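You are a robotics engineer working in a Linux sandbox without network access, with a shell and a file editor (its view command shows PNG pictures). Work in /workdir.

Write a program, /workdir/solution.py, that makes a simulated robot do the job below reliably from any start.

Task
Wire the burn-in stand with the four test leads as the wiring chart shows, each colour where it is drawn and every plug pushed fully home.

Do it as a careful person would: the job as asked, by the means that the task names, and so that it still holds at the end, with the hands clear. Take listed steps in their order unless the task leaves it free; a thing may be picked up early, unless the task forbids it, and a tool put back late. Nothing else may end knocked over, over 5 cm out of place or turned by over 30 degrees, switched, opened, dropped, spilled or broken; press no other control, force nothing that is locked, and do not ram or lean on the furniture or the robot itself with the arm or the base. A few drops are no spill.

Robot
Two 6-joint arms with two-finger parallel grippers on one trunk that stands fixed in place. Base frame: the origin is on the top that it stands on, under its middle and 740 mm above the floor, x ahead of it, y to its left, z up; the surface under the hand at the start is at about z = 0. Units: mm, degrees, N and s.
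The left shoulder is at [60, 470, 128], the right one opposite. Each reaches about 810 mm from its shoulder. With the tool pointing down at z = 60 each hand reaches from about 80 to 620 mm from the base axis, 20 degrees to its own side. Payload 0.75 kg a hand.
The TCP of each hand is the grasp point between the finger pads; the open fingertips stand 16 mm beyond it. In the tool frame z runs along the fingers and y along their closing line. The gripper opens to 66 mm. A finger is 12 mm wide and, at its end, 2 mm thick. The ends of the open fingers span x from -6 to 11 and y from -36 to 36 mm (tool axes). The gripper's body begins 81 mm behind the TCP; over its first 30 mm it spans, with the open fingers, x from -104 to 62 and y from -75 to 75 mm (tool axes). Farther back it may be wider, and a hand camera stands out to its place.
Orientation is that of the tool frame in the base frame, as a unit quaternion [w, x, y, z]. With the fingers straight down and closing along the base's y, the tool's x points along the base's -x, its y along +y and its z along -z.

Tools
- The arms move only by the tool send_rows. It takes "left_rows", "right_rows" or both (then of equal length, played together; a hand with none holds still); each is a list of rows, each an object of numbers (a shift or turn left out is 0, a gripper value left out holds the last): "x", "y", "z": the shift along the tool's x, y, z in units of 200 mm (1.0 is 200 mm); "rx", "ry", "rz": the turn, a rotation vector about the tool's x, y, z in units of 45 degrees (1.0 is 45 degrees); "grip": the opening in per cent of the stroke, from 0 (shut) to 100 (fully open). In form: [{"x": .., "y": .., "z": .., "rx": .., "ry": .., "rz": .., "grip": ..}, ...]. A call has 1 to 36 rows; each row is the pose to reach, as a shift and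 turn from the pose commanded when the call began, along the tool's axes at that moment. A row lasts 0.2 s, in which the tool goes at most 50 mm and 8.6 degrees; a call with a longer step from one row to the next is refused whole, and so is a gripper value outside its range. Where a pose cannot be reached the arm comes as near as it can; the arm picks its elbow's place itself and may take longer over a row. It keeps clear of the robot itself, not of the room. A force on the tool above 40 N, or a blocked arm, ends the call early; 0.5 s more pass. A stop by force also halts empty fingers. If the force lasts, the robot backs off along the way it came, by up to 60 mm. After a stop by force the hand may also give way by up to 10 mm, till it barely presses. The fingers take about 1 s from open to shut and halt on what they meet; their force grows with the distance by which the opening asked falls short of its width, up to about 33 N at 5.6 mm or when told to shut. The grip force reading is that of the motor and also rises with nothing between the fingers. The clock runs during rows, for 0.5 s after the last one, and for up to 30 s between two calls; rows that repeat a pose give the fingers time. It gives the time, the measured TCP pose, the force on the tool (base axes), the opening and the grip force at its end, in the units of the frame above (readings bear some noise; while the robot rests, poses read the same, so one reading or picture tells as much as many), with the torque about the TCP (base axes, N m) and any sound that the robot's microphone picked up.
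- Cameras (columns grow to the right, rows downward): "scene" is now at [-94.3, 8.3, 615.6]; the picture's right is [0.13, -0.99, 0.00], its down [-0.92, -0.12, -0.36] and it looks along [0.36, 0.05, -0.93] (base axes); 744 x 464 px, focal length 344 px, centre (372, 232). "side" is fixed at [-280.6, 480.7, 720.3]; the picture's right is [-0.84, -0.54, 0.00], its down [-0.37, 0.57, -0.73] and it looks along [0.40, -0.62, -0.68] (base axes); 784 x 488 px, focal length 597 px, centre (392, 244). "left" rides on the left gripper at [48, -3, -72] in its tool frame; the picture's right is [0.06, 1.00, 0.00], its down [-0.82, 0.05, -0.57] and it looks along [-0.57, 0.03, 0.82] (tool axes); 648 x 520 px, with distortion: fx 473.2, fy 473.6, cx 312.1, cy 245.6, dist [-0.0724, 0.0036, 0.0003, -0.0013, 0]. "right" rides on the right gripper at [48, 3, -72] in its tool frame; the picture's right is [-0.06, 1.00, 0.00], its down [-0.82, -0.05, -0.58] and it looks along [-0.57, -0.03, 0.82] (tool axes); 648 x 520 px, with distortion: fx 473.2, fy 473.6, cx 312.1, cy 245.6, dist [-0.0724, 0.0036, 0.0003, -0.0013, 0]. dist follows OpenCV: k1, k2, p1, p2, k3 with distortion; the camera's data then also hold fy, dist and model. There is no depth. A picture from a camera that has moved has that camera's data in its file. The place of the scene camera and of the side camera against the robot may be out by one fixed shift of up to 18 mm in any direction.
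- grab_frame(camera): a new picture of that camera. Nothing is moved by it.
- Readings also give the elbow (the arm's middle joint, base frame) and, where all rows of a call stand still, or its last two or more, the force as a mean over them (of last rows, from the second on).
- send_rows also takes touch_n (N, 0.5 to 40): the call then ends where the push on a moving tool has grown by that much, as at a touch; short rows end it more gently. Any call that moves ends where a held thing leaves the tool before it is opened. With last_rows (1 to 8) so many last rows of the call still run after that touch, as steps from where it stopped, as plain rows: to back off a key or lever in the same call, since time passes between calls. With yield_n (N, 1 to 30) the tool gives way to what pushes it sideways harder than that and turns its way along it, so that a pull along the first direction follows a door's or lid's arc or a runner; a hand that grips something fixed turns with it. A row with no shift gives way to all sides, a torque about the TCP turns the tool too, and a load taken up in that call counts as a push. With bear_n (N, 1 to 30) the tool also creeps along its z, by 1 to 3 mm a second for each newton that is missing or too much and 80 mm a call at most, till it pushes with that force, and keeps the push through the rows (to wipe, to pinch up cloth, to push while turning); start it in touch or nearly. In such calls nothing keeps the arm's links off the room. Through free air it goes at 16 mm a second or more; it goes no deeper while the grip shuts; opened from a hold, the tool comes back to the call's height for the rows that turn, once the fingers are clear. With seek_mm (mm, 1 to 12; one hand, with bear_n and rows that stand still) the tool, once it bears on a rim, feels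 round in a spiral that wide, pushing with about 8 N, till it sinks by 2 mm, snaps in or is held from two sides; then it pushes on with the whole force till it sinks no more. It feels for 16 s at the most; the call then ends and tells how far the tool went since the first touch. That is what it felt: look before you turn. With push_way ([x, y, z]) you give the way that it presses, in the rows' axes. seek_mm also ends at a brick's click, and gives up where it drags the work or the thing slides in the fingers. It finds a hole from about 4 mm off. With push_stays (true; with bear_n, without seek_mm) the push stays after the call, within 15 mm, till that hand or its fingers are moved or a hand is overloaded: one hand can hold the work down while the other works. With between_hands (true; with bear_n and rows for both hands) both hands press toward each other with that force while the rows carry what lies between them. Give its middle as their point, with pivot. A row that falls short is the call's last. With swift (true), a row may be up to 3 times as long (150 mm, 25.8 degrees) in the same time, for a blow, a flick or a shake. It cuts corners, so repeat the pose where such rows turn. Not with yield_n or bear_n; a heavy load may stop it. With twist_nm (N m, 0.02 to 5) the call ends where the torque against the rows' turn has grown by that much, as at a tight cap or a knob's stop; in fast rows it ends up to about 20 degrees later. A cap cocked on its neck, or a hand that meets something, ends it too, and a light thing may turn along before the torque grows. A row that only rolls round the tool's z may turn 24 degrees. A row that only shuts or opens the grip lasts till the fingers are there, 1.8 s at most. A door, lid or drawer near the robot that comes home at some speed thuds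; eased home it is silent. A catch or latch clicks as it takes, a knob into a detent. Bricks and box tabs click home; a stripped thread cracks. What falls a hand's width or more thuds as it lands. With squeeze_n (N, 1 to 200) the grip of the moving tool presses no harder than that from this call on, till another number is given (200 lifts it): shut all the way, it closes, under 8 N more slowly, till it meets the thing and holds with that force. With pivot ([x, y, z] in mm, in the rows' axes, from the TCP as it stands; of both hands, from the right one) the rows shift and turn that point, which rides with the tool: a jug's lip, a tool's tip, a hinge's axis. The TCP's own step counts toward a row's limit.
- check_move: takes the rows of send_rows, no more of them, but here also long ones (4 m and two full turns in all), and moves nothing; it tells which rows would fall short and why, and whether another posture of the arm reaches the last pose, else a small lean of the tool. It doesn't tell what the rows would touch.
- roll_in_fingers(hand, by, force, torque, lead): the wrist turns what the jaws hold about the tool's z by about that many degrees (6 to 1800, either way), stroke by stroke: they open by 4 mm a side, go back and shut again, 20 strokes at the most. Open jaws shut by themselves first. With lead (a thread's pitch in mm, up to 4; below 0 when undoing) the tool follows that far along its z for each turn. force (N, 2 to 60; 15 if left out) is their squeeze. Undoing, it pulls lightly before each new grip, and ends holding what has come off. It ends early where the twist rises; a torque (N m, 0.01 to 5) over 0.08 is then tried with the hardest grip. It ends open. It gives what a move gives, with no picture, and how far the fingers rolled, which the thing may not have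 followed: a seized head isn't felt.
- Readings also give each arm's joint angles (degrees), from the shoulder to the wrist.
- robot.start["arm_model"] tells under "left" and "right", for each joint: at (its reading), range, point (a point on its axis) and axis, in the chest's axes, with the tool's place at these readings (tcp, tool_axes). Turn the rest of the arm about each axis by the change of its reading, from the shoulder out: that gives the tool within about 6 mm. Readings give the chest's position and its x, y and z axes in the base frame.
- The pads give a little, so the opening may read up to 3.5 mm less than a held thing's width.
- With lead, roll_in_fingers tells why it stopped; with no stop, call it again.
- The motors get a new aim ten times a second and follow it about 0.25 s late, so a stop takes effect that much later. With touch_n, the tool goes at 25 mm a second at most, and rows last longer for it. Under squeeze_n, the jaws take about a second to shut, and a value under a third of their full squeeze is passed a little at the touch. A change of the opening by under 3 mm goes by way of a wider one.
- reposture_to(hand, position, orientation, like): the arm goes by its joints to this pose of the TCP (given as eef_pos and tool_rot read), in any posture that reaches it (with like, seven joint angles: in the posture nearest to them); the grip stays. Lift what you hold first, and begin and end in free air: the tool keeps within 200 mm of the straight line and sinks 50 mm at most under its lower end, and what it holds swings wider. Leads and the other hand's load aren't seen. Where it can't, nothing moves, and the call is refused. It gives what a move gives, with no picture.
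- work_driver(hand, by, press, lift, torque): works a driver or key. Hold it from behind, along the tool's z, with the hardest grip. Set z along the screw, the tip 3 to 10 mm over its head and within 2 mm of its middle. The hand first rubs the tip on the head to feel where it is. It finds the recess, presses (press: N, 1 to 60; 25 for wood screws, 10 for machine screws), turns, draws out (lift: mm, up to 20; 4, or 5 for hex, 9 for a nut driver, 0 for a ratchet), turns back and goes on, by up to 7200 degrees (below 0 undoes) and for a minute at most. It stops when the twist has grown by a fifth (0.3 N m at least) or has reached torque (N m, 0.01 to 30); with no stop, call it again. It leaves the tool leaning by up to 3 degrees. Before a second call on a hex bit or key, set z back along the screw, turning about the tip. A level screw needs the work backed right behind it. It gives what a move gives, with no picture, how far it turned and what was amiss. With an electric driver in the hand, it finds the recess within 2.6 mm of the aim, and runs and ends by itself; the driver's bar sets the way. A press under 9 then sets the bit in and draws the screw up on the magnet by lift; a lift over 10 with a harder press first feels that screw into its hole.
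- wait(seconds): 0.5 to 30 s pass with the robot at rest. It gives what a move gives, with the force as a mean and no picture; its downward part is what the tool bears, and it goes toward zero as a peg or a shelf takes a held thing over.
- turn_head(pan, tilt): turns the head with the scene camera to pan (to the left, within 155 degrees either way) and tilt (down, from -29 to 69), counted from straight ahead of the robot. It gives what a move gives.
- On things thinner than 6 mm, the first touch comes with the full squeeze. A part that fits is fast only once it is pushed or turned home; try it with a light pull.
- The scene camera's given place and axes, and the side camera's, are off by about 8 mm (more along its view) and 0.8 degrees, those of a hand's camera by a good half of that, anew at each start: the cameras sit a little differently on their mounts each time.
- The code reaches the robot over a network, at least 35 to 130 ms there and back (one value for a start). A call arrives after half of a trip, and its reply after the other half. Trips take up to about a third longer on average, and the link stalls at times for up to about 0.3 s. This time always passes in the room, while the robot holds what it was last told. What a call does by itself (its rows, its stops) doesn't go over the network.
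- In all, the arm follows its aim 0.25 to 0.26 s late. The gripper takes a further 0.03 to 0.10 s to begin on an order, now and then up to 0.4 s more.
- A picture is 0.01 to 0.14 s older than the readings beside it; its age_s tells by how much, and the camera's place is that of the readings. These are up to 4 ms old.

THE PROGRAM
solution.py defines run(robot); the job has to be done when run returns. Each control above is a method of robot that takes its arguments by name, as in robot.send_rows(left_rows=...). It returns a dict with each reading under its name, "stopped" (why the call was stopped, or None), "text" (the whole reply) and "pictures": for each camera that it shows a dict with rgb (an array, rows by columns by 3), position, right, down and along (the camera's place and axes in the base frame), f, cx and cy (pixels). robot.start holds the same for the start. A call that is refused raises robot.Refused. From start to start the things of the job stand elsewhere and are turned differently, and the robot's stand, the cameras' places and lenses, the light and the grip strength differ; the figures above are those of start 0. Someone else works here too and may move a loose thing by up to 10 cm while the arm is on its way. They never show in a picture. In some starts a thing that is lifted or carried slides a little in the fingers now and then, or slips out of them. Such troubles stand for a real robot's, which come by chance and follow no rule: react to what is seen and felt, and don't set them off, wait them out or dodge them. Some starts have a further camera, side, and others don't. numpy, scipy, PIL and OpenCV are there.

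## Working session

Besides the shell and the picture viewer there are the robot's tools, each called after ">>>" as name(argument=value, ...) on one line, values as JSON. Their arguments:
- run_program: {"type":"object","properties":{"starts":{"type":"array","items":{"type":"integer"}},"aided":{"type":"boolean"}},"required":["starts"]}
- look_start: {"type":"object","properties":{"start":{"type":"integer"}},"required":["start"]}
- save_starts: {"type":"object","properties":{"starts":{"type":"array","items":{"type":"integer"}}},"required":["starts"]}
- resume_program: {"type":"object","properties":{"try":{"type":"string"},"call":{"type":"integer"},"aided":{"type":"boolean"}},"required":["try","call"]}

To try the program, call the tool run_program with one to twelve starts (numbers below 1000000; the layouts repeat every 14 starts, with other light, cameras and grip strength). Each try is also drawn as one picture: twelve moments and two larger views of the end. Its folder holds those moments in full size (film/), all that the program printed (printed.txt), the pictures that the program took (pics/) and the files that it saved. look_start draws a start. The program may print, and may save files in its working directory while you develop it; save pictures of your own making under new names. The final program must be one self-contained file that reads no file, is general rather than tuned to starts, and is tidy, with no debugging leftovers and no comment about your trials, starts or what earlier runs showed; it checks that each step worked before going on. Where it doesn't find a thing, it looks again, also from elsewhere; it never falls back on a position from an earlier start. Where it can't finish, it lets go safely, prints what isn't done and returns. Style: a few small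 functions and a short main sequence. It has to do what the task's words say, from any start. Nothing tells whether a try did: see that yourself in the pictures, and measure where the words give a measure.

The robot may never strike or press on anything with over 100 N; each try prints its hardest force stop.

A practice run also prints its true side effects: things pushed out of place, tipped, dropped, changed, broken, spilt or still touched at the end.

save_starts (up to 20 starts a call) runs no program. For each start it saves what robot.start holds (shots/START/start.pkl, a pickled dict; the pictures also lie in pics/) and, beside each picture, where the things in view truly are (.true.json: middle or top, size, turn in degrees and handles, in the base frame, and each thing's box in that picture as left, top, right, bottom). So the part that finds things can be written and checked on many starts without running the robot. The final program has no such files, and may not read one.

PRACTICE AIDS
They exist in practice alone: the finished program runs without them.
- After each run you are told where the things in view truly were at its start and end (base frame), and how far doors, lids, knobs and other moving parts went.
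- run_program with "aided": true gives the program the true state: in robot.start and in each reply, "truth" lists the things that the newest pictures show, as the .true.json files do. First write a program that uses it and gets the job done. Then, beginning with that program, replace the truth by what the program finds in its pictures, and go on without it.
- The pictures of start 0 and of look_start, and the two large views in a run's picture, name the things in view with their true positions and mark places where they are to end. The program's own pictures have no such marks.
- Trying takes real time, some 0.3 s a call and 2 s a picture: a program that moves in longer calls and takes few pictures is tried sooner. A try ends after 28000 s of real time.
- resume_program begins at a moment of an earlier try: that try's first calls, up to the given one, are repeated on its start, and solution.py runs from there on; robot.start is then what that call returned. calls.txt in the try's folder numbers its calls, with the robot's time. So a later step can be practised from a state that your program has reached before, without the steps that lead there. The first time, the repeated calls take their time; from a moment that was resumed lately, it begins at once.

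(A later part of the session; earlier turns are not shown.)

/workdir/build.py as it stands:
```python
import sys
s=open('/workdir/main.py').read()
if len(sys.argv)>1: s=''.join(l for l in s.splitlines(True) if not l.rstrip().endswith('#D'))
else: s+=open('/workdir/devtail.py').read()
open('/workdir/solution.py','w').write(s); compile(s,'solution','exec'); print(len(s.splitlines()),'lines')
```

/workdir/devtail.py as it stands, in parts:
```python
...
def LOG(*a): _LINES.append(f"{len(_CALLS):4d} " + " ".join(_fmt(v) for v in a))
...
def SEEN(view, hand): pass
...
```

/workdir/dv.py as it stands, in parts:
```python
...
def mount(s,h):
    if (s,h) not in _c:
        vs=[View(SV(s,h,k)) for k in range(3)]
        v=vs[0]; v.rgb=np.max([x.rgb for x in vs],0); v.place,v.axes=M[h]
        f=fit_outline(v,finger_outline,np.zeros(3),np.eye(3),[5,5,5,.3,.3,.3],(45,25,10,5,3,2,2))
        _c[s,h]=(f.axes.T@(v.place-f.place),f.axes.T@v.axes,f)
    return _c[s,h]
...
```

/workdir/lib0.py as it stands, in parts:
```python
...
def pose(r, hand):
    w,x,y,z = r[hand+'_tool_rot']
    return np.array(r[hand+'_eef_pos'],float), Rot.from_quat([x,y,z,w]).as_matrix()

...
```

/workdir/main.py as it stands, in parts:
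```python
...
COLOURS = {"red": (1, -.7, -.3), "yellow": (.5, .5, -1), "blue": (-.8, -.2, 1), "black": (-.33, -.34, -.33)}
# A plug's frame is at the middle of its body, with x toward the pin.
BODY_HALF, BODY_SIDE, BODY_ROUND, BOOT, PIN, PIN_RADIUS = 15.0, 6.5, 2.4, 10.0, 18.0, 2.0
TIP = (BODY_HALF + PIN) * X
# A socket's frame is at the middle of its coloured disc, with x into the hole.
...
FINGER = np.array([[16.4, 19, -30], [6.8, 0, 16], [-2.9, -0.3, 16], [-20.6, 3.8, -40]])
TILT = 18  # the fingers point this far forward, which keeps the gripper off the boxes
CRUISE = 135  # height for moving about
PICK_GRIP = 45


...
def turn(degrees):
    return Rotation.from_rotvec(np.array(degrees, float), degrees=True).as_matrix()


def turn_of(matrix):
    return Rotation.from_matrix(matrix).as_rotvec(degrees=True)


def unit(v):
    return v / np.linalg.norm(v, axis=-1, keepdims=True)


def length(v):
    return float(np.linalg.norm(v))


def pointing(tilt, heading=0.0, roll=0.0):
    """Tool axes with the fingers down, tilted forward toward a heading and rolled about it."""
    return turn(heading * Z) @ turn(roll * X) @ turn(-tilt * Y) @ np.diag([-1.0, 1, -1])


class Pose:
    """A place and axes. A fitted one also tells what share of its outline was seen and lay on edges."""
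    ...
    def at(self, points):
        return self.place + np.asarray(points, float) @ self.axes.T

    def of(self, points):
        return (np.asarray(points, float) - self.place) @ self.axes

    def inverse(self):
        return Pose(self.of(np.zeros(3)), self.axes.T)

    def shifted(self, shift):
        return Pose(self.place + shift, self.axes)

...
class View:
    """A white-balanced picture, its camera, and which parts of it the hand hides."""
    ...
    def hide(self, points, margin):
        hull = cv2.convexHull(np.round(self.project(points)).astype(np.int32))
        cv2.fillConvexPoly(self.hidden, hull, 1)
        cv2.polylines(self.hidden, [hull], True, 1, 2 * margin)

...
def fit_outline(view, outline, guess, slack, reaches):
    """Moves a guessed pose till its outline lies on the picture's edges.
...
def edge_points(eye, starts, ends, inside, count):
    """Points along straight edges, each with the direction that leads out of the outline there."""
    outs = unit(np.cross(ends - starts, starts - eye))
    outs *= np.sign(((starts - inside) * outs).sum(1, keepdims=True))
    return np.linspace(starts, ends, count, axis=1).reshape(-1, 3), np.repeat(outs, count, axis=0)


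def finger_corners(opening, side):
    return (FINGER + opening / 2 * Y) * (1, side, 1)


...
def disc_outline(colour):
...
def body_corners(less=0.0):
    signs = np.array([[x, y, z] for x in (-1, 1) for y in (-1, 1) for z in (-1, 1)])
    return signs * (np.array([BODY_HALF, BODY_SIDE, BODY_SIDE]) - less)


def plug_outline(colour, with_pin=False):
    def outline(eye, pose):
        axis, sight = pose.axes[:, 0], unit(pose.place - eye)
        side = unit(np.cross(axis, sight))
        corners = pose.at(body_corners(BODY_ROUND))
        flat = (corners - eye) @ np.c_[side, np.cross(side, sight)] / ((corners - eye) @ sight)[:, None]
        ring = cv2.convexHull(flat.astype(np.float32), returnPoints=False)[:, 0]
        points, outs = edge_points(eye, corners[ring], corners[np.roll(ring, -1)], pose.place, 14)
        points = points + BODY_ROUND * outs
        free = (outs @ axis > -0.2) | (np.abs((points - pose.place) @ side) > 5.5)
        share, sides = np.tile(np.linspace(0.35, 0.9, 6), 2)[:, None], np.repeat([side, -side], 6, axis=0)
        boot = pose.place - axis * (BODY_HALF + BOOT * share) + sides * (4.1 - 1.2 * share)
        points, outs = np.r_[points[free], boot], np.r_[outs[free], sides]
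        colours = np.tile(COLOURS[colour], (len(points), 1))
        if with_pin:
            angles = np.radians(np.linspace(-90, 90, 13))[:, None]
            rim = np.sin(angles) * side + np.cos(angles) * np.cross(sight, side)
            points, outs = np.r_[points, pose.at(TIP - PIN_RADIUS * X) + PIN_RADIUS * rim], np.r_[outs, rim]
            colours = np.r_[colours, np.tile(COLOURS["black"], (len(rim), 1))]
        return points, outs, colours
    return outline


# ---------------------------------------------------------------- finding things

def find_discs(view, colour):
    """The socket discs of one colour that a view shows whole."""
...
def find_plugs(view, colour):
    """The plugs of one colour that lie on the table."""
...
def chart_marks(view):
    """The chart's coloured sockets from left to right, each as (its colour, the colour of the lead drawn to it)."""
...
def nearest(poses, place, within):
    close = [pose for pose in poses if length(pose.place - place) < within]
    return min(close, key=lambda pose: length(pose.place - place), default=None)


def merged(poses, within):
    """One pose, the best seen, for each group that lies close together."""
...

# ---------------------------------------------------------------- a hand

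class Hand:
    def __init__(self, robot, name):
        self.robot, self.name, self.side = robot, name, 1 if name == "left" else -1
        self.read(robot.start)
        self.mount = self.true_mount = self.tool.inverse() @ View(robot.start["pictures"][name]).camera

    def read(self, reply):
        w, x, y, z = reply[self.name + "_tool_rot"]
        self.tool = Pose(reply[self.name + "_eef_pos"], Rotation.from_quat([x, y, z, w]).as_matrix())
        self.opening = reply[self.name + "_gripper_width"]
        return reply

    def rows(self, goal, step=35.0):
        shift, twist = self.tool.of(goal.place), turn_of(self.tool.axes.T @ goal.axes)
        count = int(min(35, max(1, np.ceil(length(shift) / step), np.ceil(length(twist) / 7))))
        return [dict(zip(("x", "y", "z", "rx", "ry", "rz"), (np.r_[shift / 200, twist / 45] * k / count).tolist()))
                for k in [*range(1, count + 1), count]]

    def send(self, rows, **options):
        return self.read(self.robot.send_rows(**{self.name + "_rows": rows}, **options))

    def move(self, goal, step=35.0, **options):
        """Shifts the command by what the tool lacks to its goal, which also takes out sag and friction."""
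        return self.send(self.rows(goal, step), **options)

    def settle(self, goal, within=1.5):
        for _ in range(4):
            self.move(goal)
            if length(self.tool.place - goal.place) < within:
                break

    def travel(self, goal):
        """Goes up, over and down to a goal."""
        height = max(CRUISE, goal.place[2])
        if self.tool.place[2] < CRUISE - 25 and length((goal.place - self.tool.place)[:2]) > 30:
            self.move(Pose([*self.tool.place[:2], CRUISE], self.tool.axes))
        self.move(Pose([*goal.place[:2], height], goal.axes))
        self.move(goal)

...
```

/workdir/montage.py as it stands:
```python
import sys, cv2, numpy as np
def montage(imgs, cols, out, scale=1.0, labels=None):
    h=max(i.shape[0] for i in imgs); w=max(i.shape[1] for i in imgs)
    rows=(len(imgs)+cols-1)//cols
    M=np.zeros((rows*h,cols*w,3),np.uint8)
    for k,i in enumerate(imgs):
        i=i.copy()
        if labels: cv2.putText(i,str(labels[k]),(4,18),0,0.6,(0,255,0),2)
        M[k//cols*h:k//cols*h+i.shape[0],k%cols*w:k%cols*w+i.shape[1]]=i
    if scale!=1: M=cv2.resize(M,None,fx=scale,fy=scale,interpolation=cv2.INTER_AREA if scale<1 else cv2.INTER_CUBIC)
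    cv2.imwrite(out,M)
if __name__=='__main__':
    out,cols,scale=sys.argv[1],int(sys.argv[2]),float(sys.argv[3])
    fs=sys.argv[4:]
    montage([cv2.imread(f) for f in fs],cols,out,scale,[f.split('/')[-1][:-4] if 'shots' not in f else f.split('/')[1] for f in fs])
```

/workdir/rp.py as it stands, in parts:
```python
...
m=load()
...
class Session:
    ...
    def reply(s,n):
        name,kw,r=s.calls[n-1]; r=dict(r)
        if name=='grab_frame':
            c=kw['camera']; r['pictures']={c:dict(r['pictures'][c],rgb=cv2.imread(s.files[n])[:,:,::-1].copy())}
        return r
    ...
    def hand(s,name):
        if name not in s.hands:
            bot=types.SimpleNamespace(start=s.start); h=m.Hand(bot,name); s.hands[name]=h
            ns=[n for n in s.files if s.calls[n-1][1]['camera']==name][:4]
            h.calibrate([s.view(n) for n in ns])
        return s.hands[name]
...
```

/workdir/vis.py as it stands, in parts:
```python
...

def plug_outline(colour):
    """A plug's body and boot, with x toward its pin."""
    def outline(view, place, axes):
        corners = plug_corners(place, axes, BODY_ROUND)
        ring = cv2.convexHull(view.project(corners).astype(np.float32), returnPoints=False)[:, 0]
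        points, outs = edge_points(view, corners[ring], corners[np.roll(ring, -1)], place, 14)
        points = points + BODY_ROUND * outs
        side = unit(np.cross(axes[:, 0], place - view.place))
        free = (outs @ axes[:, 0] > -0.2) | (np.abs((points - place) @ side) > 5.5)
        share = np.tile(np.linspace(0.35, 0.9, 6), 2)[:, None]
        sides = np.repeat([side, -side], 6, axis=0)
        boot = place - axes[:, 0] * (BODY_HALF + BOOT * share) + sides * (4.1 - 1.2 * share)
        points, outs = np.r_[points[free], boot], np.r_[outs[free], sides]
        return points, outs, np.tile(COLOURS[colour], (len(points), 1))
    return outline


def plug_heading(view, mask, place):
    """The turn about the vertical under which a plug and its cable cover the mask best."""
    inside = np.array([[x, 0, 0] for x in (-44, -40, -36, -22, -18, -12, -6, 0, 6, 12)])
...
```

View /workdir/v/a.png

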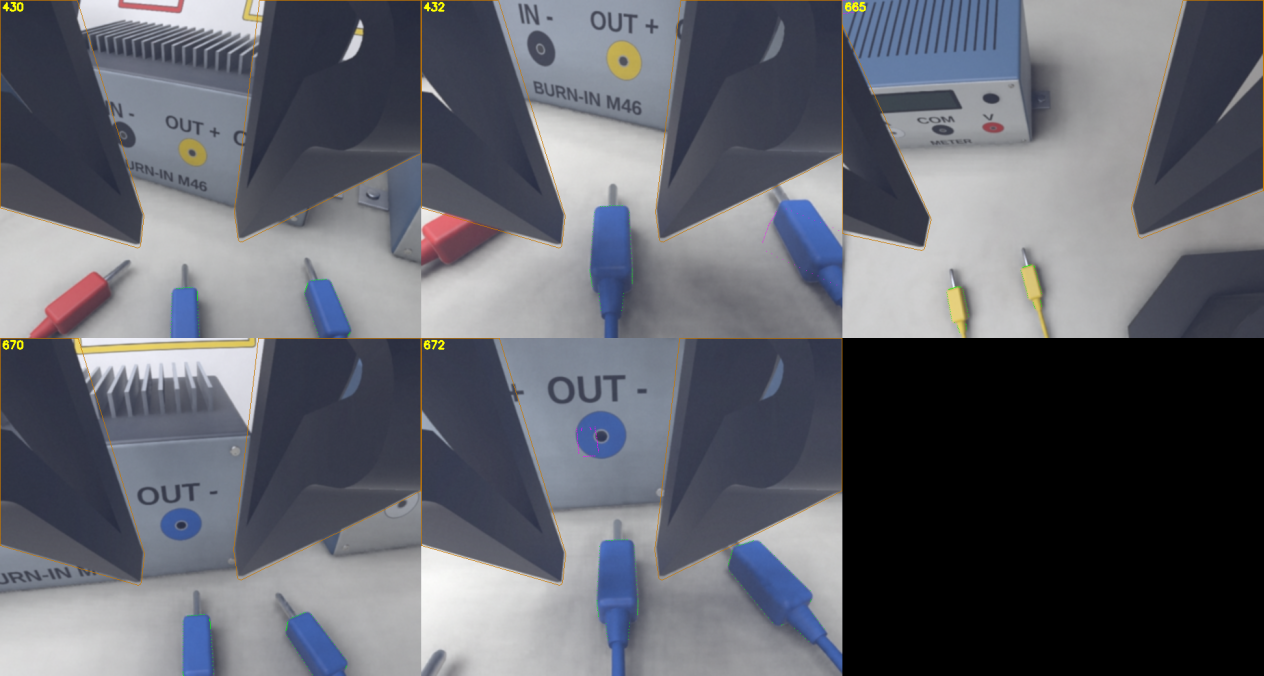

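```bash
cd /workdir && cp main.py main_v1.py && python3 - <<'EOF'
s=open('main.py').read()
head=s[:s.index('# ---------------------------------------------------------------- a hand')]
head=head.replace("""BODY_HALF, BODY_SIDE, BODY_ROUND, BOOT, PIN, PIN_RADIUS = 15.0, 6.5, 2.4, 10.0, 18.0, 2.0
TIP = (BODY_HALF + PIN) * X""","""BODY_HALF, BODY_SIDE, BODY_ROUND, BOOT, PIN = 14.9, 6.4, 2.4, 10.0, 18.0
TIP = (BODY_HALF + PIN) * X
CABLE = 460""")
head=head.replace("""TILT = 18  # the fingers point this far forward, which keeps the gripper off the boxes
CRUISE = 135  # height for moving about
PICK_GRIP = 45
""","""BOX_TOP = 115
TILT = 18  # the fingers point this far forward, which keeps the gripper off the boxes
# Tilt and roll of the fingers on a plug, the best first.
GRIPS = [(TILT, 0), (26, 0), (TILT, 15), (TILT, -15), (26, 15), (26, -15), (0, 0), (0, 15), (0, -15), (-15, 0)]
CRUISE, CARRY = 135, 85  # heights for moving about, empty and with a plug
AJAR = 45  # per cent of the opening that clears a plug but not its neighbours
""")
a=head.index('def plug_outline'); b=head.index('# ---------------------------------------------------------------- finding things')
head=head[:a]+'''def plug_outline(colour):
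    """The outline of the body and its boot. The pin is left out, since it mirrors what is around it."""
    def outline(eye, pose):
        axis, sight = pose.axes[:, 0], unit(pose.place - eye)
        side = unit(np.cross(axis, sight))
        corners = pose.at(body_corners(BODY_ROUND))
        flat = (corners - eye) @ np.c_[side, np.cross(side, sight)] / ((corners - eye) @ sight)[:, None]
        ring = cv2.convexHull(flat.astype(np.float32), returnPoints=False)[:, 0]
        points, outs = edge_points(eye, corners[ring], corners[np.roll(ring, -1)], pose.place, 14)
        points = points + BODY_ROUND * outs
        free = (outs @ axis > -0.2) | (np.abs((points - pose.place) @ side) > 5.5)
        share, sides = np.tile(np.linspace(0.35, 0.9, 6), 2)[:, None], np.repeat([side, -side], 6, axis=0)
        boot = pose.place - axis * (BODY_HALF + BOOT * share) + sides * (4.1 - 1.2 * share)
        points = np.r_[points[free], boot]
        return points, np.r_[outs[free], sides], np.tile(COLOURS[colour], (len(points), 1))
    return outline


'''+head[b:]
tail='''# ---------------------------------------------------------------- a hand

class Trouble(Exception):
    """A step has not worked."""


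class Hand:
    def __init__(self, robot, name):
        self.robot, self.name, self.side = robot, name, 1 if name == "left" else -1
        self.read(robot.start)
        self.mount = self.true_mount = self.tool.inverse() @ View(robot.start["pictures"][name]).camera
        self.held = None  # the held plug's pose in the tool's frame

    def read(self, reply):
        w, x, y, z = reply[self.name + "_tool_rot"]
        self.tool = Pose(reply[self.name + "_eef_pos"], Rotation.from_quat([x, y, z, w]).as_matrix())
        self.opening = reply[self.name + "_gripper_width"]
        return reply

    def row(self, goal, share=1.0):
        values = np.r_[self.tool.of(goal.place) / 200, turn_of(self.tool.axes.T @ goal.axes) / 45] * share
        return dict(zip(("x", "y", "z", "rx", "ry", "rz"), values.tolist()))

    def send(self, rows, **options):
        return self.read(self.robot.send_rows(**{self.name + "_rows": rows}, **options))

    def move(self, goal, step=35.0, **options):
        """Shifts the command by what the tool lacks to its goal, which also takes out sag and friction."""
        twist = length(turn_of(self.tool.axes.T @ goal.axes))
        count = int(np.clip(np.ceil(max(length(goal.place - self.tool.place) / step, twist / 7)), 1, 35))
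        return self.send([self.row(goal, k / count) for k in [*range(1, count + 1), count]], **options)

    def settle(self, goal, within):
        for _ in range(4):
            self.move(goal)
            if length(self.tool.place - goal.place) < within:
                break

    def travel(self, goal, height=CRUISE):
        """Goes up, over and down to a goal."""
        if self.tool.place[2] < height - 25:
            self.move(Pose([*self.tool.place[:2], height], self.tool.axes))
        self.move(Pose([*goal.place[:2], max(height, goal.place[2])], goal.axes))
        self.move(goal)

    def reaches(self, goal):
        """Whether the tool gets to a pose, with some room to spare."""
        rows = [self.row(goal.shifted(spare)) for spare in (70 * Z, 6 * X, 6 * Y, -6 * X, -6 * Y)]
        return "fall short" not in self.robot.check_move(**{self.name + "_rows": rows})["text"]

    def grip(self, percent):
        self.send([{"grip": percent}] * 2)

    def bear(self, force, way, rows, **options):
        return self.send([{}] * rows, bear_n=force, push_way=(self.tool.axes.T @ way).tolist(), **options)

    def park(self):
        self.travel(Pose([280, 450 * self.side, 300], pointing(0)))

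    def look(self):
        view = View(self.robot.grab_frame(camera=self.name)["pictures"][self.name])
        self.tool = view.camera @ self.mount.inverse()
        view.camera = self.tool @ self.true_mount
        for side in (1, -1):
            corners = finger_corners(self.opening + 1, side)
            root = [corners[1] + 1.45 * (corners[0] - corners[1]), corners[2] + 1.6 * (corners[3] - corners[2]), (-20, 60 * side, -60)]
            view.hide(self.tool.at(np.r_[corners, root]), 4)
        SEEN(view, self)  #D
        return view

    def look_from(self, goal):
        self.travel(goal)
        return self.look()


# ---------------------------------------------------------------- the survey

class Socket:
    def __init__(self, colour, lead, pose):
        self.colour, self.lead, self.pose = colour, lead, pose
        self.filled_by, self.failures = None, 0


def calibrate(hand):
    """Finds where the camera truly sits from the open fingers, which alone stay dark in all views."""
    hand.grip(100)
    for x in (160, 200, 130):
        views = [hand.look_from(Pose([x, y * hand.side, 170], pointing(-20))) for y in (290, 210, 130, 50)]
        view = views[0]
        view.rgb, view.camera, view.hidden = np.max([v.rgb for v in views], axis=0), hand.mount, 0 * view.hidden
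        fingers = fit_outline(view, open_fingers_outline, Pose(), (5, 5, 5, .3, .3, .3), (45, 25, 10, 5, 3, 2, 2))
        LOG("calibrate", hand.name, fingers.place, fingers.agree)  #D
        if fingers.agree > 0.6:
            hand.true_mount = fingers.inverse() @ hand.mount
            return hand.park()
    raise Trouble(f"the {hand.name} camera does not make out its fingers")


def read_chart(hand):
    for x, z, tilt in ((160, 300, 15), (160, 340, 8), (185, 280, 14)):
        for heading in (0, -9, 9, -18, 18, -27, 27):
            marks = chart_marks(hand.look_from(Pose([x, 0, z], pointing(tilt, heading))))
            LOG("chart", "".join(a[:3] + "/" + b[:3] + " " for a, b in marks))  #D
            if sorted(lead for _, lead in marks) == sorted(2 * list(COLOURS)):
                return marks
    raise Trouble("the wiring chart cannot be read")


def find_sockets(hands, marks):
    """The chart's sockets on the stand, once the row of discs that is seen there is the chart's row."""
    for x, z in ((200, 190), (180, 220), (215, 165)):
        discs = []
        for hand in hands:
            for y in (0, 120, 240):
                view = hand.look_from(Pose([x, y * hand.side, z], pointing(22)))
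                discs += [(c, disc) for c in COLOURS for disc in find_discs(view, c) if 12 < disc.place[2] < 65]
            hand.park()
        front = np.median([disc.place[0] for _, disc in discs]) if discs else 0
        row = [(c, disc) for c in COLOURS for disc in merged([d for k, d in discs if k == c and abs(d.place[0] - front) < 35], 40)]
        row.sort(key=lambda item: -item[1].place[1])
        LOG("row", [d.place for c, d in row])  #D
        if [colour for colour, _ in row] == [colour for colour, _ in marks]:
            return [Socket(colour, lead, disc) for (colour, lead), (_, disc) in zip(marks, row)]
    raise Trouble("the stand's sockets do not match the chart")


class Bench:
    """The sockets, and where the loose plugs of each colour were last seen."""

    def __init__(self, sockets):
        self.sockets, self.plugs = sockets, {colour: [] for colour in COLOURS}
        self.front = np.median([socket.pose.place[0] for socket in sockets]) - 5

    def empty(self, colour=None):
        return [s for s in self.sockets if not s.filled_by and colour in (None, s.lead)]

    def loose(self, but=None):
        return [plug for colour, plugs in self.plugs.items() if colour != but and self.empty(colour) for plug in plugs]

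    def look_down(self, hand, x, y, z=210):
        """Notes the loose plugs below a place and returns them."""
        view, seen = hand.look_from(Pose([x, y, z], pointing(-25))), {}
        for colour, known in self.plugs.items():
            filled = [s.pose for s in self.sockets if s.filled_by and s.lead == colour]
            seen[colour] = [plug for plug in find_plugs(view, colour) if abs(plug.place[1] - y) < 115
                            and not (plug.place[2] > 18 and nearest(filled, plug.at(TIP), 50))]
            known[:] = seen[colour] + [plug for plug in known if not nearest(seen[colour], plug.place, 40)]
        return seen

    def sweep(self, hand, again=0):
        """Searches one hand's half of the table anew, each further time from other places."""
        for known in self.plugs.values():
            known[:] = [plug for plug in known if plug.place[1] * hand.side < 0]
        x, z, ys = ((150, 210, (20, 160, 300)), (215, 180, (0, 95, 190, 285, 380)), (120, 190, (50, 140, 230, 320)))[again % 3]
        for y in ys:
            self.look_down(hand, x, y * hand.side, z)
        LOG("plugs", {c[:3]: [np.r_[p.place, p.heading()] for p in ps] for c, ps in self.plugs.items() if self.empty(c)})  #D

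    def free_place(self, hand, y):
        """A place for a plug near y, as far as may be from other plugs and from the cables of filled sockets."""
        def room(place):
            gaps = [length(place[:2] - plug.at(k * X)[:2]) for plug in self.loose() for k in (-90, -60, -30, 0, 30)]
            gaps += [abs(place[1] - s.pose.place[1]) for s in self.sockets if s.filled_by]
            return min(gaps + [40]) - 0.12 * abs(place[1] - y)
        places = [np.array([self.front - back, k * hand.side, BODY_SIDE]) for back in (80, 120) for k in range(-20, 261, 10)]
        return max(places, key=room)


# ---------------------------------------------------------------- taking and leaving a plug

def grip_pose(plug, tilt=TILT, roll=0):
    """Where the tool holds a plug, its fingertips level with the plug's underside."""
    axes = pointing(tilt, 0, roll)
    return plug @ Pose((0.25 * abs(roll) - 5) * Z - axes @ (2, 0, 16), axes)


def clears_boxes(tool, bench):
    body = [(x, y, -81) for x in np.linspace(-104, 62, 12) for y in (-75, 0, 75)]
    fingers = [(x, y * side, z) for x, y, z in ((-6, 17, 16), (11, 17, 16), (-21, 35, -40), (17, 35, -30)) for side in (1, -1)]
    points = tool.at(body + fingers + [(75, -25, -55), (75, 25, -55)])
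    return not np.any((points[:, 0] > bench.front) & (points[:, 2] < BOX_TOP))


def find_grip(hand, plug, bench):
    level = Pose([*plug.place[:2], BODY_SIDE], turn(plug.heading() * Z))
    if plug.place[1] * hand.side > -150:
        return next((grip for grip in GRIPS if clears_boxes(grip_pose(level, *grip), bench) and hand.reaches(grip_pose(level, *grip))), None)


def close_in(hand, colour, plug, grip):
    """Comes down to just above a plug and returns its pose as seen from there."""
    for back, up in ((35, 60), (8, 25)):
        goal = grip_pose(plug, *grip).shifted(up * Z - back * plug.axes[:, 0])
        hand.travel(goal) if up > 50 else hand.settle(goal, 4)
        plug = nearest(find_plugs(hand.look(), colour), plug.place, 35)
        if not plug:
            raise Trouble("the plug is no longer where it was")
        LOG("plug", up, plug.place, turn_of(plug.axes), plug.agree, plug.seen)  #D
    return plug


def lower_onto_table(hand, goal):
    """Goes down till the fingers touch. Friction can pass for a touch, so one well above the goal is tried again."""
    for force in (4, 6):
        hand.move(goal.shifted(-8 * Z), 5, touch_n=force)
        LOG("down", hand.tool.place - goal.place)  #D
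        if hand.tool.place[2] < goal.place[2] + 3.5:
            break
    hand.move(hand.tool.shifted(3 * Z))


def pick_up(hand, colour, plug, bench):
    bench.plugs[colour].remove(plug)
    plug = nearest(bench.look_down(hand, max(plug.place[0] + 20, 140), plug.place[1])[colour], plug.place, 130)
    grip = plug and find_grip(hand, plug, bench)
    LOG("grip", grip, plug and np.r_[plug.place, plug.heading()])  #D
    if not grip:
        raise Trouble("the plug is not where it was seen")
    bench.plugs[colour].remove(plug)
    plug = close_in(hand, colour, plug, grip)
    goal = grip_pose(plug, *grip)
    hand.grip(AJAR)
    hand.settle(goal.shifted(15 * Z), 2.5)
    lower_onto_table(hand, goal)
    hand.grip(0)
    LOG("shut", plug.axes.T @ (hand.tool.place - goal.place), hand.opening)  #D
    if not 9.5 < hand.opening < 13.5:
        raise Trouble("the fingers have not closed on the plug alone")
    hand.held = Pose(hand.tool.of(plug.place) * (1, 0, 1), pointing(grip[0]).T)
    hand.move(hand.tool.shifted(60 * Z))
    see_held(hand, colour)


def see_held(hand, colour):
    """Finds anew how the plug sits in the fingers and returns the view, with the plug hidden."""
    if hand.opening < 9:
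        hand.held = None
        raise Trouble("the plug has slipped out of the fingers")
    view = hand.look()
    for shifts in ([(0, 0)], [(x, z) for x in (-6, 0, 6) for z in (-5, 0, 5)]):
        guesses = [hand.tool @ hand.held @ Pose((x, 0, z)) for x, z in shifts]
        plug = max((fit_outline(view, plug_outline(colour), guess, (6, .5, 3, .7, 5, 1), (12, 8, 5, 3, 2, 2)) for guess in guesses),
                   key=lambda fit: fit.agree)
        if plug.agree > 0.62:
            break
    found = hand.tool.inverse() @ plug
    LOG("held", found.place, turn_of(pointing(0) @ found.axes), plug.agree, plug.seen, len(shifts))  #D
    if plug.agree > 0.45:
        hand.held = Pose(found.place, found.axes)
    hide_plug(view, hand.tool @ hand.held)
    return view


def hide_plug(view, plug):
    view.hide(plug.at(body_corners()), 3)
    view.hide(plug.at([(x, y, 1) for x in (BODY_HALF, TIP[0]) for y in (-2, 2)]), 4)


def let_go(hand, way=Z):
    hand.grip(AJAR)
    hand.held = None
    hand.move(hand.tool.shifted(30 * way))


def put_down(hand, y, bench):
    """Lays the held plug on a free part of the table, its pin toward the stand."""
    goal = Pose(bench.free_place(hand, y)) @ hand.held.inverse()
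    LOG("put down", goal.place)  #D
    hand.travel(goal.shifted(20 * Z), CARRY)
    lower_onto_table(hand, goal)
    let_go(hand)


def tow(hand, stuck, by):
    """Lifts the held end of a lead away till the cable draws its other plug toward the middle of the table."""
    end = stuck.at(-(BODY_HALF + BOOT) * X)
    place = np.array([190, -30 * hand.side, 0])
    place[2] = np.sqrt(max((CABLE + by) ** 2 - length(place - end - 25 * X) ** 2, CRUISE ** 2))
    LOG("tow", place)  #D
    hand.move(Pose([*place[:2], CRUISE], pointing(TILT)))
    hand.move(Pose(place, pointing(TILT)), 15)


# ---------------------------------------------------------------- at a socket

def before(disc, held, gap):
    """The tool's pose with the pin on a socket's axis, a gap short of its mouth."""
    return disc @ Pose(-TIP - gap * X) @ held.inverse()


def serves(hand, socket):
    return socket.pose.place[1] * hand.side > -150 and hand.reaches(before(socket.pose, grip_pose(Pose()).inverse(), -PIN))


def over(socket):
    """The pose from which the open hand looks at a socket."""
    return Pose(socket.pose.place + (-55, 0, 57), pointing(TILT, socket.pose.heading()))


def sight_socket(hand, socket):
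    """Takes an empty socket's pose as this hand sees it."""
    for shift in (0 * X, 15 * Z - 20 * X, 20 * Y, -20 * Y):
        disc = nearest(find_discs(hand.look_from(over(socket).shifted(shift)), socket.colour), socket.pose.place, 35)
        if disc:
            LOG("disc", disc.place, turn_of(disc.axes), disc.agree, disc.seen)  #D
            socket.pose = disc
            return
    raise Trouble("the socket is not in sight")


def refit_disc(view, colour, disc, reach=12):
    fit = fit_outline(view, disc_outline(colour), disc, (4, 4, 4, .1, .3, .3), (reach, 7, 4, 2, 2))
    return fit if fit.agree > 0.7 else disc


def track(hand, socket, disc, reach=12):
    """The disc's pose after another look, and the pin's tip in the disc's frame."""
    disc = refit_disc(see_held(hand, socket.lead), socket.colour, disc, reach)
    tip = disc.of((hand.tool @ hand.held).at(TIP))
    LOG("track", "tip", tip, "turn", turn_of(disc.axes.T @ hand.tool.axes @ hand.held.axes), disc.place, disc.agree, disc.seen)  #D
    return disc, tip


def enter(hand, socket):
    """Brings the pin up to the socket by sight and into its mouth by feel. Returns the disc's pose."""
    disc = socket.pose
    hand.travel(before(disc, hand.held, 35), CARRY)
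    for _ in range(4):
        disc, tip = track(hand, socket, disc, 20)
        for gap in (15, 6, 3, 3, 3):
            hand.move(before(disc, hand.held, gap))
            disc, tip = track(hand, socket, disc)
            if tip[0] > -8 and length(tip[1:]) < 1.8:
                break
        hand.bear(9, disc.axes[:, 0], 10, seek_mm=5)
        disc, tip = track(hand, socket, disc)
        if tip[0] > 4.5 and length(tip[1:]) < 4:
            return disc
        hand.settle(before(disc, hand.held, 30), 5)
    raise Trouble("the pin does not find the hole")


def push_home(hand, disc):
    """Pushes harder and harder till the plug snaps in, then eases off and lets go."""
    way = disc.axes[:, 0]
    for force in (16, 20, 24):
        if "snap" in hand.bear(force, way, 15, yield_n=2)["text"]:
            hand.bear(force, way, 6, yield_n=2)
            break
    hand.bear(2, way, 15, yield_n=2)
    let_go(hand, Z - 0.4 * way)


def see_seated(hand, socket):
    """The pose of the plug in a socket and the gap that it lacks to be home, or None if there is no plug."""
    hand.travel(over(socket), 0)
    view, outline = hand.look(), plug_outline(socket.lead)
    guesses = [socket.pose @ Pose(-(BODY_HALF + gap) * X) for gap in (0, 6, 12)]
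    plug = max((fit_outline(view, outline, guess, (5, 4, 3, 6, 2, 2), (12, 8, 5, 3, 2, 2)) for guess in guesses), key=lambda fit: fit.agree)
    if plug.agree < 0.5:
        LOG("seated: none", plug.agree)  #D
        return None
    hide_plug(view, plug)
    disc = refit_disc(view, socket.colour, socket.pose)
    eye, middle = disc.of(view.camera.place), disc.of(plug.place)
    middle = middle - (eye - middle) * middle[2] / (eye - middle)[2]
    LOG("seated", middle + BODY_HALF * X, plug.agree, disc.place - socket.pose.place, disc.agree, disc.seen)  #D
    return disc @ Pose(middle), -middle[0] - BODY_HALF


def make_sure(hand, socket):
    """Looks whether a socket's plug is home, and pushes one that is not."""
    socket.filled_by = None
    for _ in range(3):
        seated = see_seated(hand, socket)
        if not seated:
            raise Trouble("the plug is not in its socket")
        plug, gap = seated
        if gap < 2:
            socket.filled_by = hand
            return
        hand.grip(AJAR)
        hand.move(grip_pose(plug).shifted(25 * Z))
        hand.settle(grip_pose(plug), 2)
        hand.grip(0)
        push_home(hand, plug)
    raise Trouble("the plug does not go home")


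# ---------------------------------------------------------------- the job

def in_lane(plug, socket):
    """Whether the cable from a socket would come to lie on a plug or close by it."""
    return abs(plug.place[1] - socket.pose.place[1]) < 30


def drawback(socket, plug, bench):
    """How bad it is to wire this plug and socket next: above all, no cable is to cover a loose plug."""
    y, colour = socket.pose.place[1], socket.lead
    covers = sum(in_lane(other, socket) for other in bench.loose() if other is not plug)
    frees = sum(in_lane(plug, other) for other in bench.empty() if other is not socket)
    crosses = any((s.pose.place[1] - y) * (p.place[1] - plug.place[1]) < 0 for s in bench.empty(colour) for p in bench.plugs[colour])
    return 3 * socket.failures + 4 * covers - frees + 5 * crosses + 1.5 * len(bench.empty(colour)) + abs(plug.place[1] - y) / 500


def next_job(hands, bench):
    """The next hand, plug and socket, and that lead's other plug if it first has to be towed into reach."""
    pairs = [(socket, plug) for socket in bench.empty() if socket.failures < 7 for plug in bench.plugs[socket.lead]]
    for socket, plug in sorted(pairs, key=lambda pair: drawback(*pair, bench)):
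        order = sorted(hands, key=lambda hand: -hand.side * (socket.pose.place[1] + plug.place[1]))
        able = [hand for hand in order if find_grip(hand, plug, bench)]
        if able:
            others = [other for other in bench.plugs[socket.lead] if other is not plug and len(bench.empty(socket.lead)) > 1]
            stuck = next((other for other in others if not any(find_grip(hand, other, bench) for hand in order)), None)
            return next((hand for hand in able if serves(hand, socket)), able[0]), plug, socket, stuck


def do_job(hand, plug, socket, stuck, bench):
    LOG("=== job", hand.name, socket.lead, socket.pose.place, np.r_[plug.place, plug.heading()], "stuck" if stuck else "")  #D
    direct = not stuck and serves(hand, socket)
    if direct:
        sight_socket(hand, socket)
    pick_up(hand, socket.lead, plug, bench)
    if stuck:
        tow(hand, stuck, 40 + 25 * socket.failures)
        raise Trouble("the lead's other plug is out of reach")
    if not direct or (hand.tool @ hand.held).axes[:, 0] @ hand.tool.axes[:, 2] < np.sin(np.radians(10)):
        raise Trouble("the plug cannot be put in as it is held")
    push_home(hand, enter(hand, socket))
    make_sure(hand, socket)


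def recover(hand, socket, bench):
    """Frees the hand without dropping a plug and looks how things lie now."""
    if hand.held and hand.opening > 9:
        put_down(hand, socket.pose.place[1], bench)
    elif hand.opening < 20:
        let_go(hand)
    hand.travel(Pose([*hand.tool.place[:2], CRUISE], hand.tool.axes))
    hand.grip(100)
    bench.sweep(hand)


def wire(hands, bench):
    """Fills the empty sockets one by one. Where no plug is at hand, it searches the table again."""
    searches = 0
    while bench.empty() and searches < 4:
        job = next_job(hands, bench)
        if not job:
            for hand in hands:
                bench.sweep(hand, searches)
                hand.park()
            searches += 1
            continue
        hand, _, socket, _ = job
        try:
            do_job(*job, bench)
        except Trouble as trouble:
            LOG("TROUBLE", str(trouble))  #D
            socket.failures += 1
            recover(hand, socket, bench)
        hand.grip(100)
        hand.park()


def check_all(hands, bench):
    """Looks at every plug once more, since a cable may have been pulled. Tells whether all were still in."""
    empty = len(bench.empty())
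    for hand in hands:
        for socket in bench.sockets:
            if socket.filled_by is hand:
                try:
                    hand.travel(over(socket))
                    make_sure(hand, socket)
                except Trouble as trouble:
                    LOG("TROUBLE", str(trouble))  #D
                    pass
        hand.park()
    return len(bench.empty()) == empty


def run(robot):
    hands = [Hand(robot, name) for name in ("left", "right")]
    for hand in hands:
        hand.park()
    try:
        for hand in hands:
            calibrate(hand)
        bench = Bench(find_sockets(hands, read_chart(hands[0])))
    except Trouble as trouble:
        print("Not done: no lead is plugged in, as", trouble)
        for hand in hands:
            hand.park()
        return
    for _ in range(3):
        wire(hands, bench)
        if check_all(hands, bench):
            break
    for socket in bench.empty():
        print(f"Not done: no {socket.lead} plug is home in socket {bench.sockets.index(socket) + 1} from the left")
'''
open('main.py','w').write(head+tail)
r=open('rp.py').read()
r=r.replace("h.calibrate([s.view(n) for n in ns])","""vs=[s.view(n) for n in ns]; v=vs[0]
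            v.rgb,v.camera,v.hidden=np.max([q.rgb for q in vs],axis=0),h.mount,0*v.hidden
            h.true_mount=m.fit_outline(v,m.open_fingers_outline,m.Pose(),(5,5,5,.3,.3,.3),(45,25,10,5,3,2,2)).inverse()@h.mount""")
open('rp.py','w').write(r)
EOF
python3 build.py; python3 -m pyflakes main.py 2>/dev/null | head
```

```text
846 lines
```

>>> run_program(starts=[0,5,6,7], aided=true)

```text
start 0: the program ran to its end; ended at 102 s after 101 calls; force stops 0; side effects: none; picture: runs/016_start0/film.png
truly, at the start (base frame, mm): black test lead middle [-8.0, 187.0, 3.0]; black plug middle [118.0, 217.0, 7.0], turned -92.0 degrees; black plug middle [116.0, 147.0, 7.0], turned -92.0 degrees; red test lead middle [109.0, -100.0, 3.0]; red plug middle [190.0, 2.0, 7.0], turned -54.0 degrees; red plug middle [232.0, -55.0, 7.0], turned -54.0 degrees; blue test lead middle [70.0, -202.0, 3.0]; blue plug middle [188.0, -141.0, 7.0], turned -77.0 degrees; blue plug middle [196.0, -208.0, 7.0], turned -81.0 degrees; yellow test lead middle [99.0, -275.0, 4.0]; yellow plug middle [223.0, -260.0, 7.0], turned -98.0 degrees; yellow plug middle [221.0, -328.0, 7.0], turned -102.0 degrees; wiring chart middle [531.0, -139.0, 133.0], turned -93.0 degrees
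truly, at the end (base frame, mm): black test lead middle [-8.0, 187.0, 3.0]; black plug middle [118.0, 217.0, 7.0], turned -92.0 degrees; black plug middle [116.0, 147.0, 7.0], turned -92.0 degrees; red test lead middle [109.0, -100.0, 3.0]; red plug middle [190.0, 2.0, 7.0], turned -54.0 degrees; red plug middle [232.0, -55.0, 7.0], turned -54.0 degrees; blue test lead middle [70.0, -202.0, 3.0]; blue plug middle [188.0, -141.0, 7.0], turned -77.0 degrees; blue plug middle [196.0, -208.0, 7.0], turned -81.0 degrees; yellow test lead middle [99.0, -275.0, 4.0]; yellow plug middle [223.0, -260.0, 7.0], turned -98.0 degrees; yellow plug middle [221.0, -328.0, 7.0], turned -102.0 degrees; wiring chart middle [531.0, -139.0, 133.0], turned -93.0 degrees
Not done: no lead is plugged in, as the wiring chart cannot be read

start 5: the program ran to its end; ended at 2235 s after 1727 calls; force stops 0; side effects: none; picture: runs/016_start5/film.png
truly, at the start (base frame, mm): black test lead middle [35.0, 249.0, 3.0]; black plug middle [156.0, 200.0, 7.0], turned -128.0 degrees; black plug middle [113.0, 144.0, 7.0], turned -128.0 degrees; red test lead middle [52.0, 72.0, 3.0]; red plug middle [173.0, 24.0, 7.0], turned -127.0 degrees; red plug middle [131.0, -31.0, 7.0], turned -127.0 degrees; blue test lead middle [44.0, -216.0, 4.0]; blue plug middle [161.0, -160.0, 7.0], turned -80.0 degrees; blue plug middle [174.0, -229.0, 7.0], turned -81.0 degrees; yellow test lead middle [-9.0, -272.0, 3.0]; yellow plug middle [120.0, -286.0, 7.0], turned -110.0 degrees; yellow plug middle [94.0, -351.0, 7.0], turned -112.0 degrees; wiring chart middle [528.0, -126.0, 133.0], turned -88.0 degrees
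truly, at the end (base frame, mm): black test lead middle [159.0, 65.0, 20.0]; black plug middle [277.0, 150.0, 38.0], turned -90.0 degrees; black plug middle [279.0, -22.0, 38.0], turned -90.0 degrees; red test lead middle [150.0, 60.0, 14.0]; red plug middle [254.0, 79.0, 7.0], turned -115.0 degrees; red plug middle [279.0, 25.0, 38.0], turned -91.0 degrees; blue test lead middle [161.0, -213.0, 17.0]; blue plug middle [279.0, -125.0, 38.0], turned -90.0 degrees; blue plug middle [279.0, -300.0, 38.0], turned -90.0 degrees; yellow test lead middle [134.0, -148.0, 10.0]; yellow plug middle [279.0, -78.0, 38.0], turned -90.0 degrees; yellow plug middle [217.0, -264.0, 7.0], turned -101.0 degrees; wiring chart middle [528.0, -126.0, 133.0], turned -88.0 degrees
Not done: no red plug is home in socket 1 from the left
Not done: no red plug is home in socket 3 from the left
Not done: no black plug is home in socket 4 from the left
Not done: no yellow plug is home in socket 8 from the left

start 6: the program ran to its end; ended at 981 s after 778 calls; force stops 0; side effects: none; picture: runs/016_start6/film.png
truly, at the start (base frame, mm): black test lead middle [76.0, 275.0, 3.0]; black plug middle [202.0, 310.0, 7.0], turned -90.0 degrees; black plug middle [202.0, 240.0, 7.0], turned -90.0 degrees; red test lead middle [69.0, 85.0, 3.0]; red plug middle [198.0, 102.0, 7.0], turned -98.0 degrees; red plug middle [189.0, 33.0, 7.0], turned -98.0 degrees; blue test lead middle [108.0, -106.0, 3.0]; blue plug middle [202.0, -17.0, 7.0], turned -62.0 degrees; blue plug middle [235.0, -79.0, 7.0], turned -62.0 degrees; yellow test lead middle [19.0, -278.0, 3.0]; yellow plug middle [132.0, -214.0, 7.0], turned -76.0 degrees; yellow plug middle [149.0, -282.0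, 7.0], turned -76.0 degrees; wiring chart middle [528.0, 78.0, 133.0], turned -91.0 degrees
truly, at the end (base frame, mm): black test lead middle [176.0, 200.0, 27.0]; black plug middle [279.0, 250.0, 38.0], turned -90.0 degrees; black plug middle [279.0, 78.0, 38.0], turned -90.0 degrees; red test lead middle [160.0, 211.0, 21.0]; red plug middle [279.0, 300.0, 38.0], turned -90.0 degrees; red plug middle [279.0, 125.0, 38.0], turned -91.0 degrees; blue test lead middle [179.0, -115.0, 20.0]; blue plug middle [279.0, -200.0, 38.0], turned -90.0 degrees; blue plug middle [279.0, -25.0, 38.0], turned -89.0 degrees; yellow test lead middle [188.0, -124.0, 19.0]; yellow plug middle [279.0, 22.0, 38.0], turned -92.0 degrees; yellow plug middle [279.0, -250.0, 38.0], turned -90.0 degrees

start 7: the program ran to its end; ended at 139 s after 116 calls; force stops 0; side effects: none; picture: runs/016_start7/film.png
truly, at the start (base frame, mm): black test lead middle [-27.0, 133.0, 2.0]; black plug middle [68.0, 222.0, 7.0], turned -62.0 degrees; black plug middle [101.0, 160.0, 7.0], turned -62.0 degrees; red test lead middle [108.0, -82.0, 3.0]; red plug middle [204.0, 7.0, 7.0], turned -63.0 degrees; red plug middle [235.0, -56.0, 7.0], turned -63.0 degrees; blue test lead middle [19.0, -92.0, 4.0]; blue plug middle [145.0, -59.0, 7.0], turned -90.0 degrees; blue plug middle [144.0, -127.0, 7.0], turned -96.0 degrees; yellow test lead middle [58.0, -214.0, 3.0]; yellow plug middle [187.0, -227.0, 7.0], turned -111.0 degrees; yellow plug middle [162.0, -292.0, 7.0], turned -111.0 degrees; wiring chart middle [542.0, -64.0, 133.0], turned -90.0 degrees
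truly, at the end (base frame, mm): black test lead middle [-27.0, 133.0, 2.0]; black plug middle [68.0, 222.0, 7.0], turned -62.0 degrees; black plug middle [101.0, 160.0, 7.0], turned -62.0 degrees; red test lead middle [108.0, -82.0, 3.0]; red plug middle [204.0, 7.0, 7.0], turned -63.0 degrees; red plug middle [235.0, -56.0, 7.0], turned -63.0 degrees; blue test lead middle [19.0, -92.0, 4.0]; blue plug middle [145.0, -59.0, 7.0], turned -90.0 degrees; blue plug middle [144.0, -127.0, 7.0], turned -96.0 degrees; yellow test lead middle [58.0, -214.0, 3.0]; yellow plug middle [187.0, -227.0, 7.0], turned -111.0 degrees; yellow plug middle [162.0, -292.0, 7.0], turned -111.0 degrees
Not done: no lead is plugged in, as the stand's sockets do not match the chart
```

```bash
cd /workdir; cat runs/016_start0/log.txt | cut -c1-100 | head -12; cat runs/016_start7/log.txt | cut -c1-220; grep -E "===|TROUBLE|seated|REFUSED|tow|put down" runs/016_start6/log.txt | cut -c1-110
```

```text
  17 calibrate left [3.5 -2.2 -1.4] 0.93
  32 calibrate right [-0.6 4.1 -3.3] 0.83
  37 chart red/red bla/bla red/red red/red bla/bla yel/yel blu/blu 
  40 chart red/red bla/bla red/red bla/bla yel/yel blu/blu bla/blu blu/blu 
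  43 chart red/red bla/bla red/red bla/bla 
  46 chart red/red bla/bla red/red bla/bla yel/yel blu/blu bla/blu red/yel blu/blu 
  49 chart red/red bla/bla red/red 
  52 chart bla/bla red/red bla/bla yel/yel blu/blu bla/blu red/yel 
  55 chart red/red bla/bla red/red 
  58 chart red/red bla/bla red/red bla/bla 
  61 chart red/red bla/bla red/red red/red bla/bla yel/yel 
  64 chart red/red bla/bla red/red red/red bla/bla yel/yel 
  17 calibrate left [2.4 -1.1 1.6] 1.00
  32 calibrate right [2.1 2.7 0.4] 0.97
  37 chart red/red bla/bla red/red bla/bla yel/yel blu/blu bla/blu 
  40 chart red/red bla/bla red/red bla/bla yel/yel red/red blu/blu bla/blu red/yel 
  43 chart red/red bla/bla red/red bla/bla yel/yel blu/blu 
  46 chart bla/bla red/red bla/bla yel/yel blu/blu red/red bla/blu red/yel 
  68 row ([291.1 209.5 31.7] [286.8 159.3 33.7] [291.0 32.7 35.0] [294.0 -14.4 33.6] [295.9 -70.6 34.2] [298.6 -118.2 33.3] [300.3 -294.4 44.0] [299.4 -345.9 40.0])
  90 row ([291.7 210.8 30.3] [287.7 160.8 32.0] [291.7 33.5 33.5] [294.8 -13.8 32.0] [295.5 -69.8 33.9] [299.2 -117.9 31.7] [294.4 -295.4 37.9] [301.8 -346.9 39.1])
 112 row ([290.8 208.6 33.2] [292.1 157.4 34.4] [291.0 31.7 36.3] [294.2 -15.3 34.9] [296.0 -71.1 35.6] [298.9 -118.6 34.6] [298.2 -293.9 43.8] [297.3 -345.2 40.4])
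 132 === job left black [296.5 70.9 38.6] [206.6 244.2 2.7 0.5] 
 171 seated [-4.5 1.3 0.0] 0.67 [-0.3 0.2 0.4] 1.00 0.58
 183 seated [0.9 0.5 0.0] 0.72 [-0.5 0.2 1.0] 1.00 0.55
 189 === job left black [298.7 243.8 37.3] [204.5 313.4 0.1 1.5] 
 230 seated [-0.6 0.1 0.0] 0.77 [-0.2 -0.1 0.5] 1.00 0.61
 238 === job left red [300.4 296.0 34.8] [204.1 102.1 -2.0 -8.2] 
 280 seated [-0.2 0.1 0.0] 0.84 [0.2 0.2 0.1] 0.75 0.56
 287 === job left red [295.3 117.6 39.0] [192.7 31.8 -5.1 -7.7] 
 330 seated [-7.8 0.8 0.0] 1.00 [-0.6 -0.1 0.6] 1.00 0.61
 342 seated [0.1 1.1 0.0] 0.88 [-0.8 -0.0 0.7] 1.00 0.55
 349 === job right yellow [295.0 14.4 41.3] [135.2 -215.4 -2.8 14.9] 
 400 seated [-4.1 -0.2 0.0] 0.98 [-0.4 0.1 0.5] 1.00 0.59
 413 seated [-0.1 -0.4 0.0] 0.88 [-0.4 0.4 0.3] 1.00 0.58
 419 === job right yellow [296.6 -250.6 36.3] [151.5 -286.6 -4.5 12.8] 
 458 seated [-0.2 -0.0 -0.0] 1.00 [-0.2 -0.0 0.3] 1.00 0.58
 466 === job right blue [297.5 -33.0 39.3] [206.9 -22.4 -9.4 28.3] 
 489 TROUBLE the fingers have not closed on the plug alone
 510 === job right blue [292.7 -24.1 39.7] [269.3 -0.9 -1.3 45.0] stuck
 527 TROUBLE the fingers have not closed on the plug alone
 548 === job right blue [295.7 -199.4 37.8] [266.8 1.0 -2.8 46.4] stuck
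 567 tow [190.0 30.0 475.0]
 569 TROUBLE the lead's other plug is out of reach
 569 put down [210.0 -199.9 26.3]
 594 === job right blue [295.7 -199.4 37.8] [219.7 -202.5 -3.0 -54.7] 
 634 seated [-7.3 0.2 0.0] 1.00 [-0.0 -0.1 0.4] 1.00 0.59
 647 seated [-0.0 0.1 0.0] 1.00 [-0.3 -0.2 0.4] 1.00 0.61
 654 === job right blue [292.7 -24.1 39.7] [266.9 -52.0 -4.7 25.1] 
 709 seated [-10.1 -1.3 0.0] 1.00 [0.4 -0.0 -0.5] 1.00 0.69
 722 seated [3.2 -0.1 0.0] 0.63 [0.3 0.0 -0.1] 1.00 0.34
 731 seated [-0.2 0.0 0.0] 0.94 [0.0 0.2 0.2] 1.00 0.56
 737 seated [5.3 0.6 0.0] 0.66 [-0.0 -0.1 0.4] 1.00 0.41
 743 seated [0.1 1.1 0.0] 0.78 [-1.0 0.0 0.5] 1.00 0.52
 749 seated [6.2 0.7 0.0] 0.65 [-0.5 0.3 0.5] 1.00 0.45
 757 seated [-0.6 0.1 0.0] 0.90 [-0.7 -0.1 0.1] 1.00 0.58
 763 seated [3.5 -0.1 0.0] 0.65 [-0.5 -0.0 0.0] 1.00 0.34
 769 seated [0.2 0.4 0.0] 0.99 [-0.3 -0.1 0.6] 1.00 0.59
 775 seated [0.0 0.4 0.0] 0.95 [-0.3 -0.0 0.2] 1.00 0.56
```

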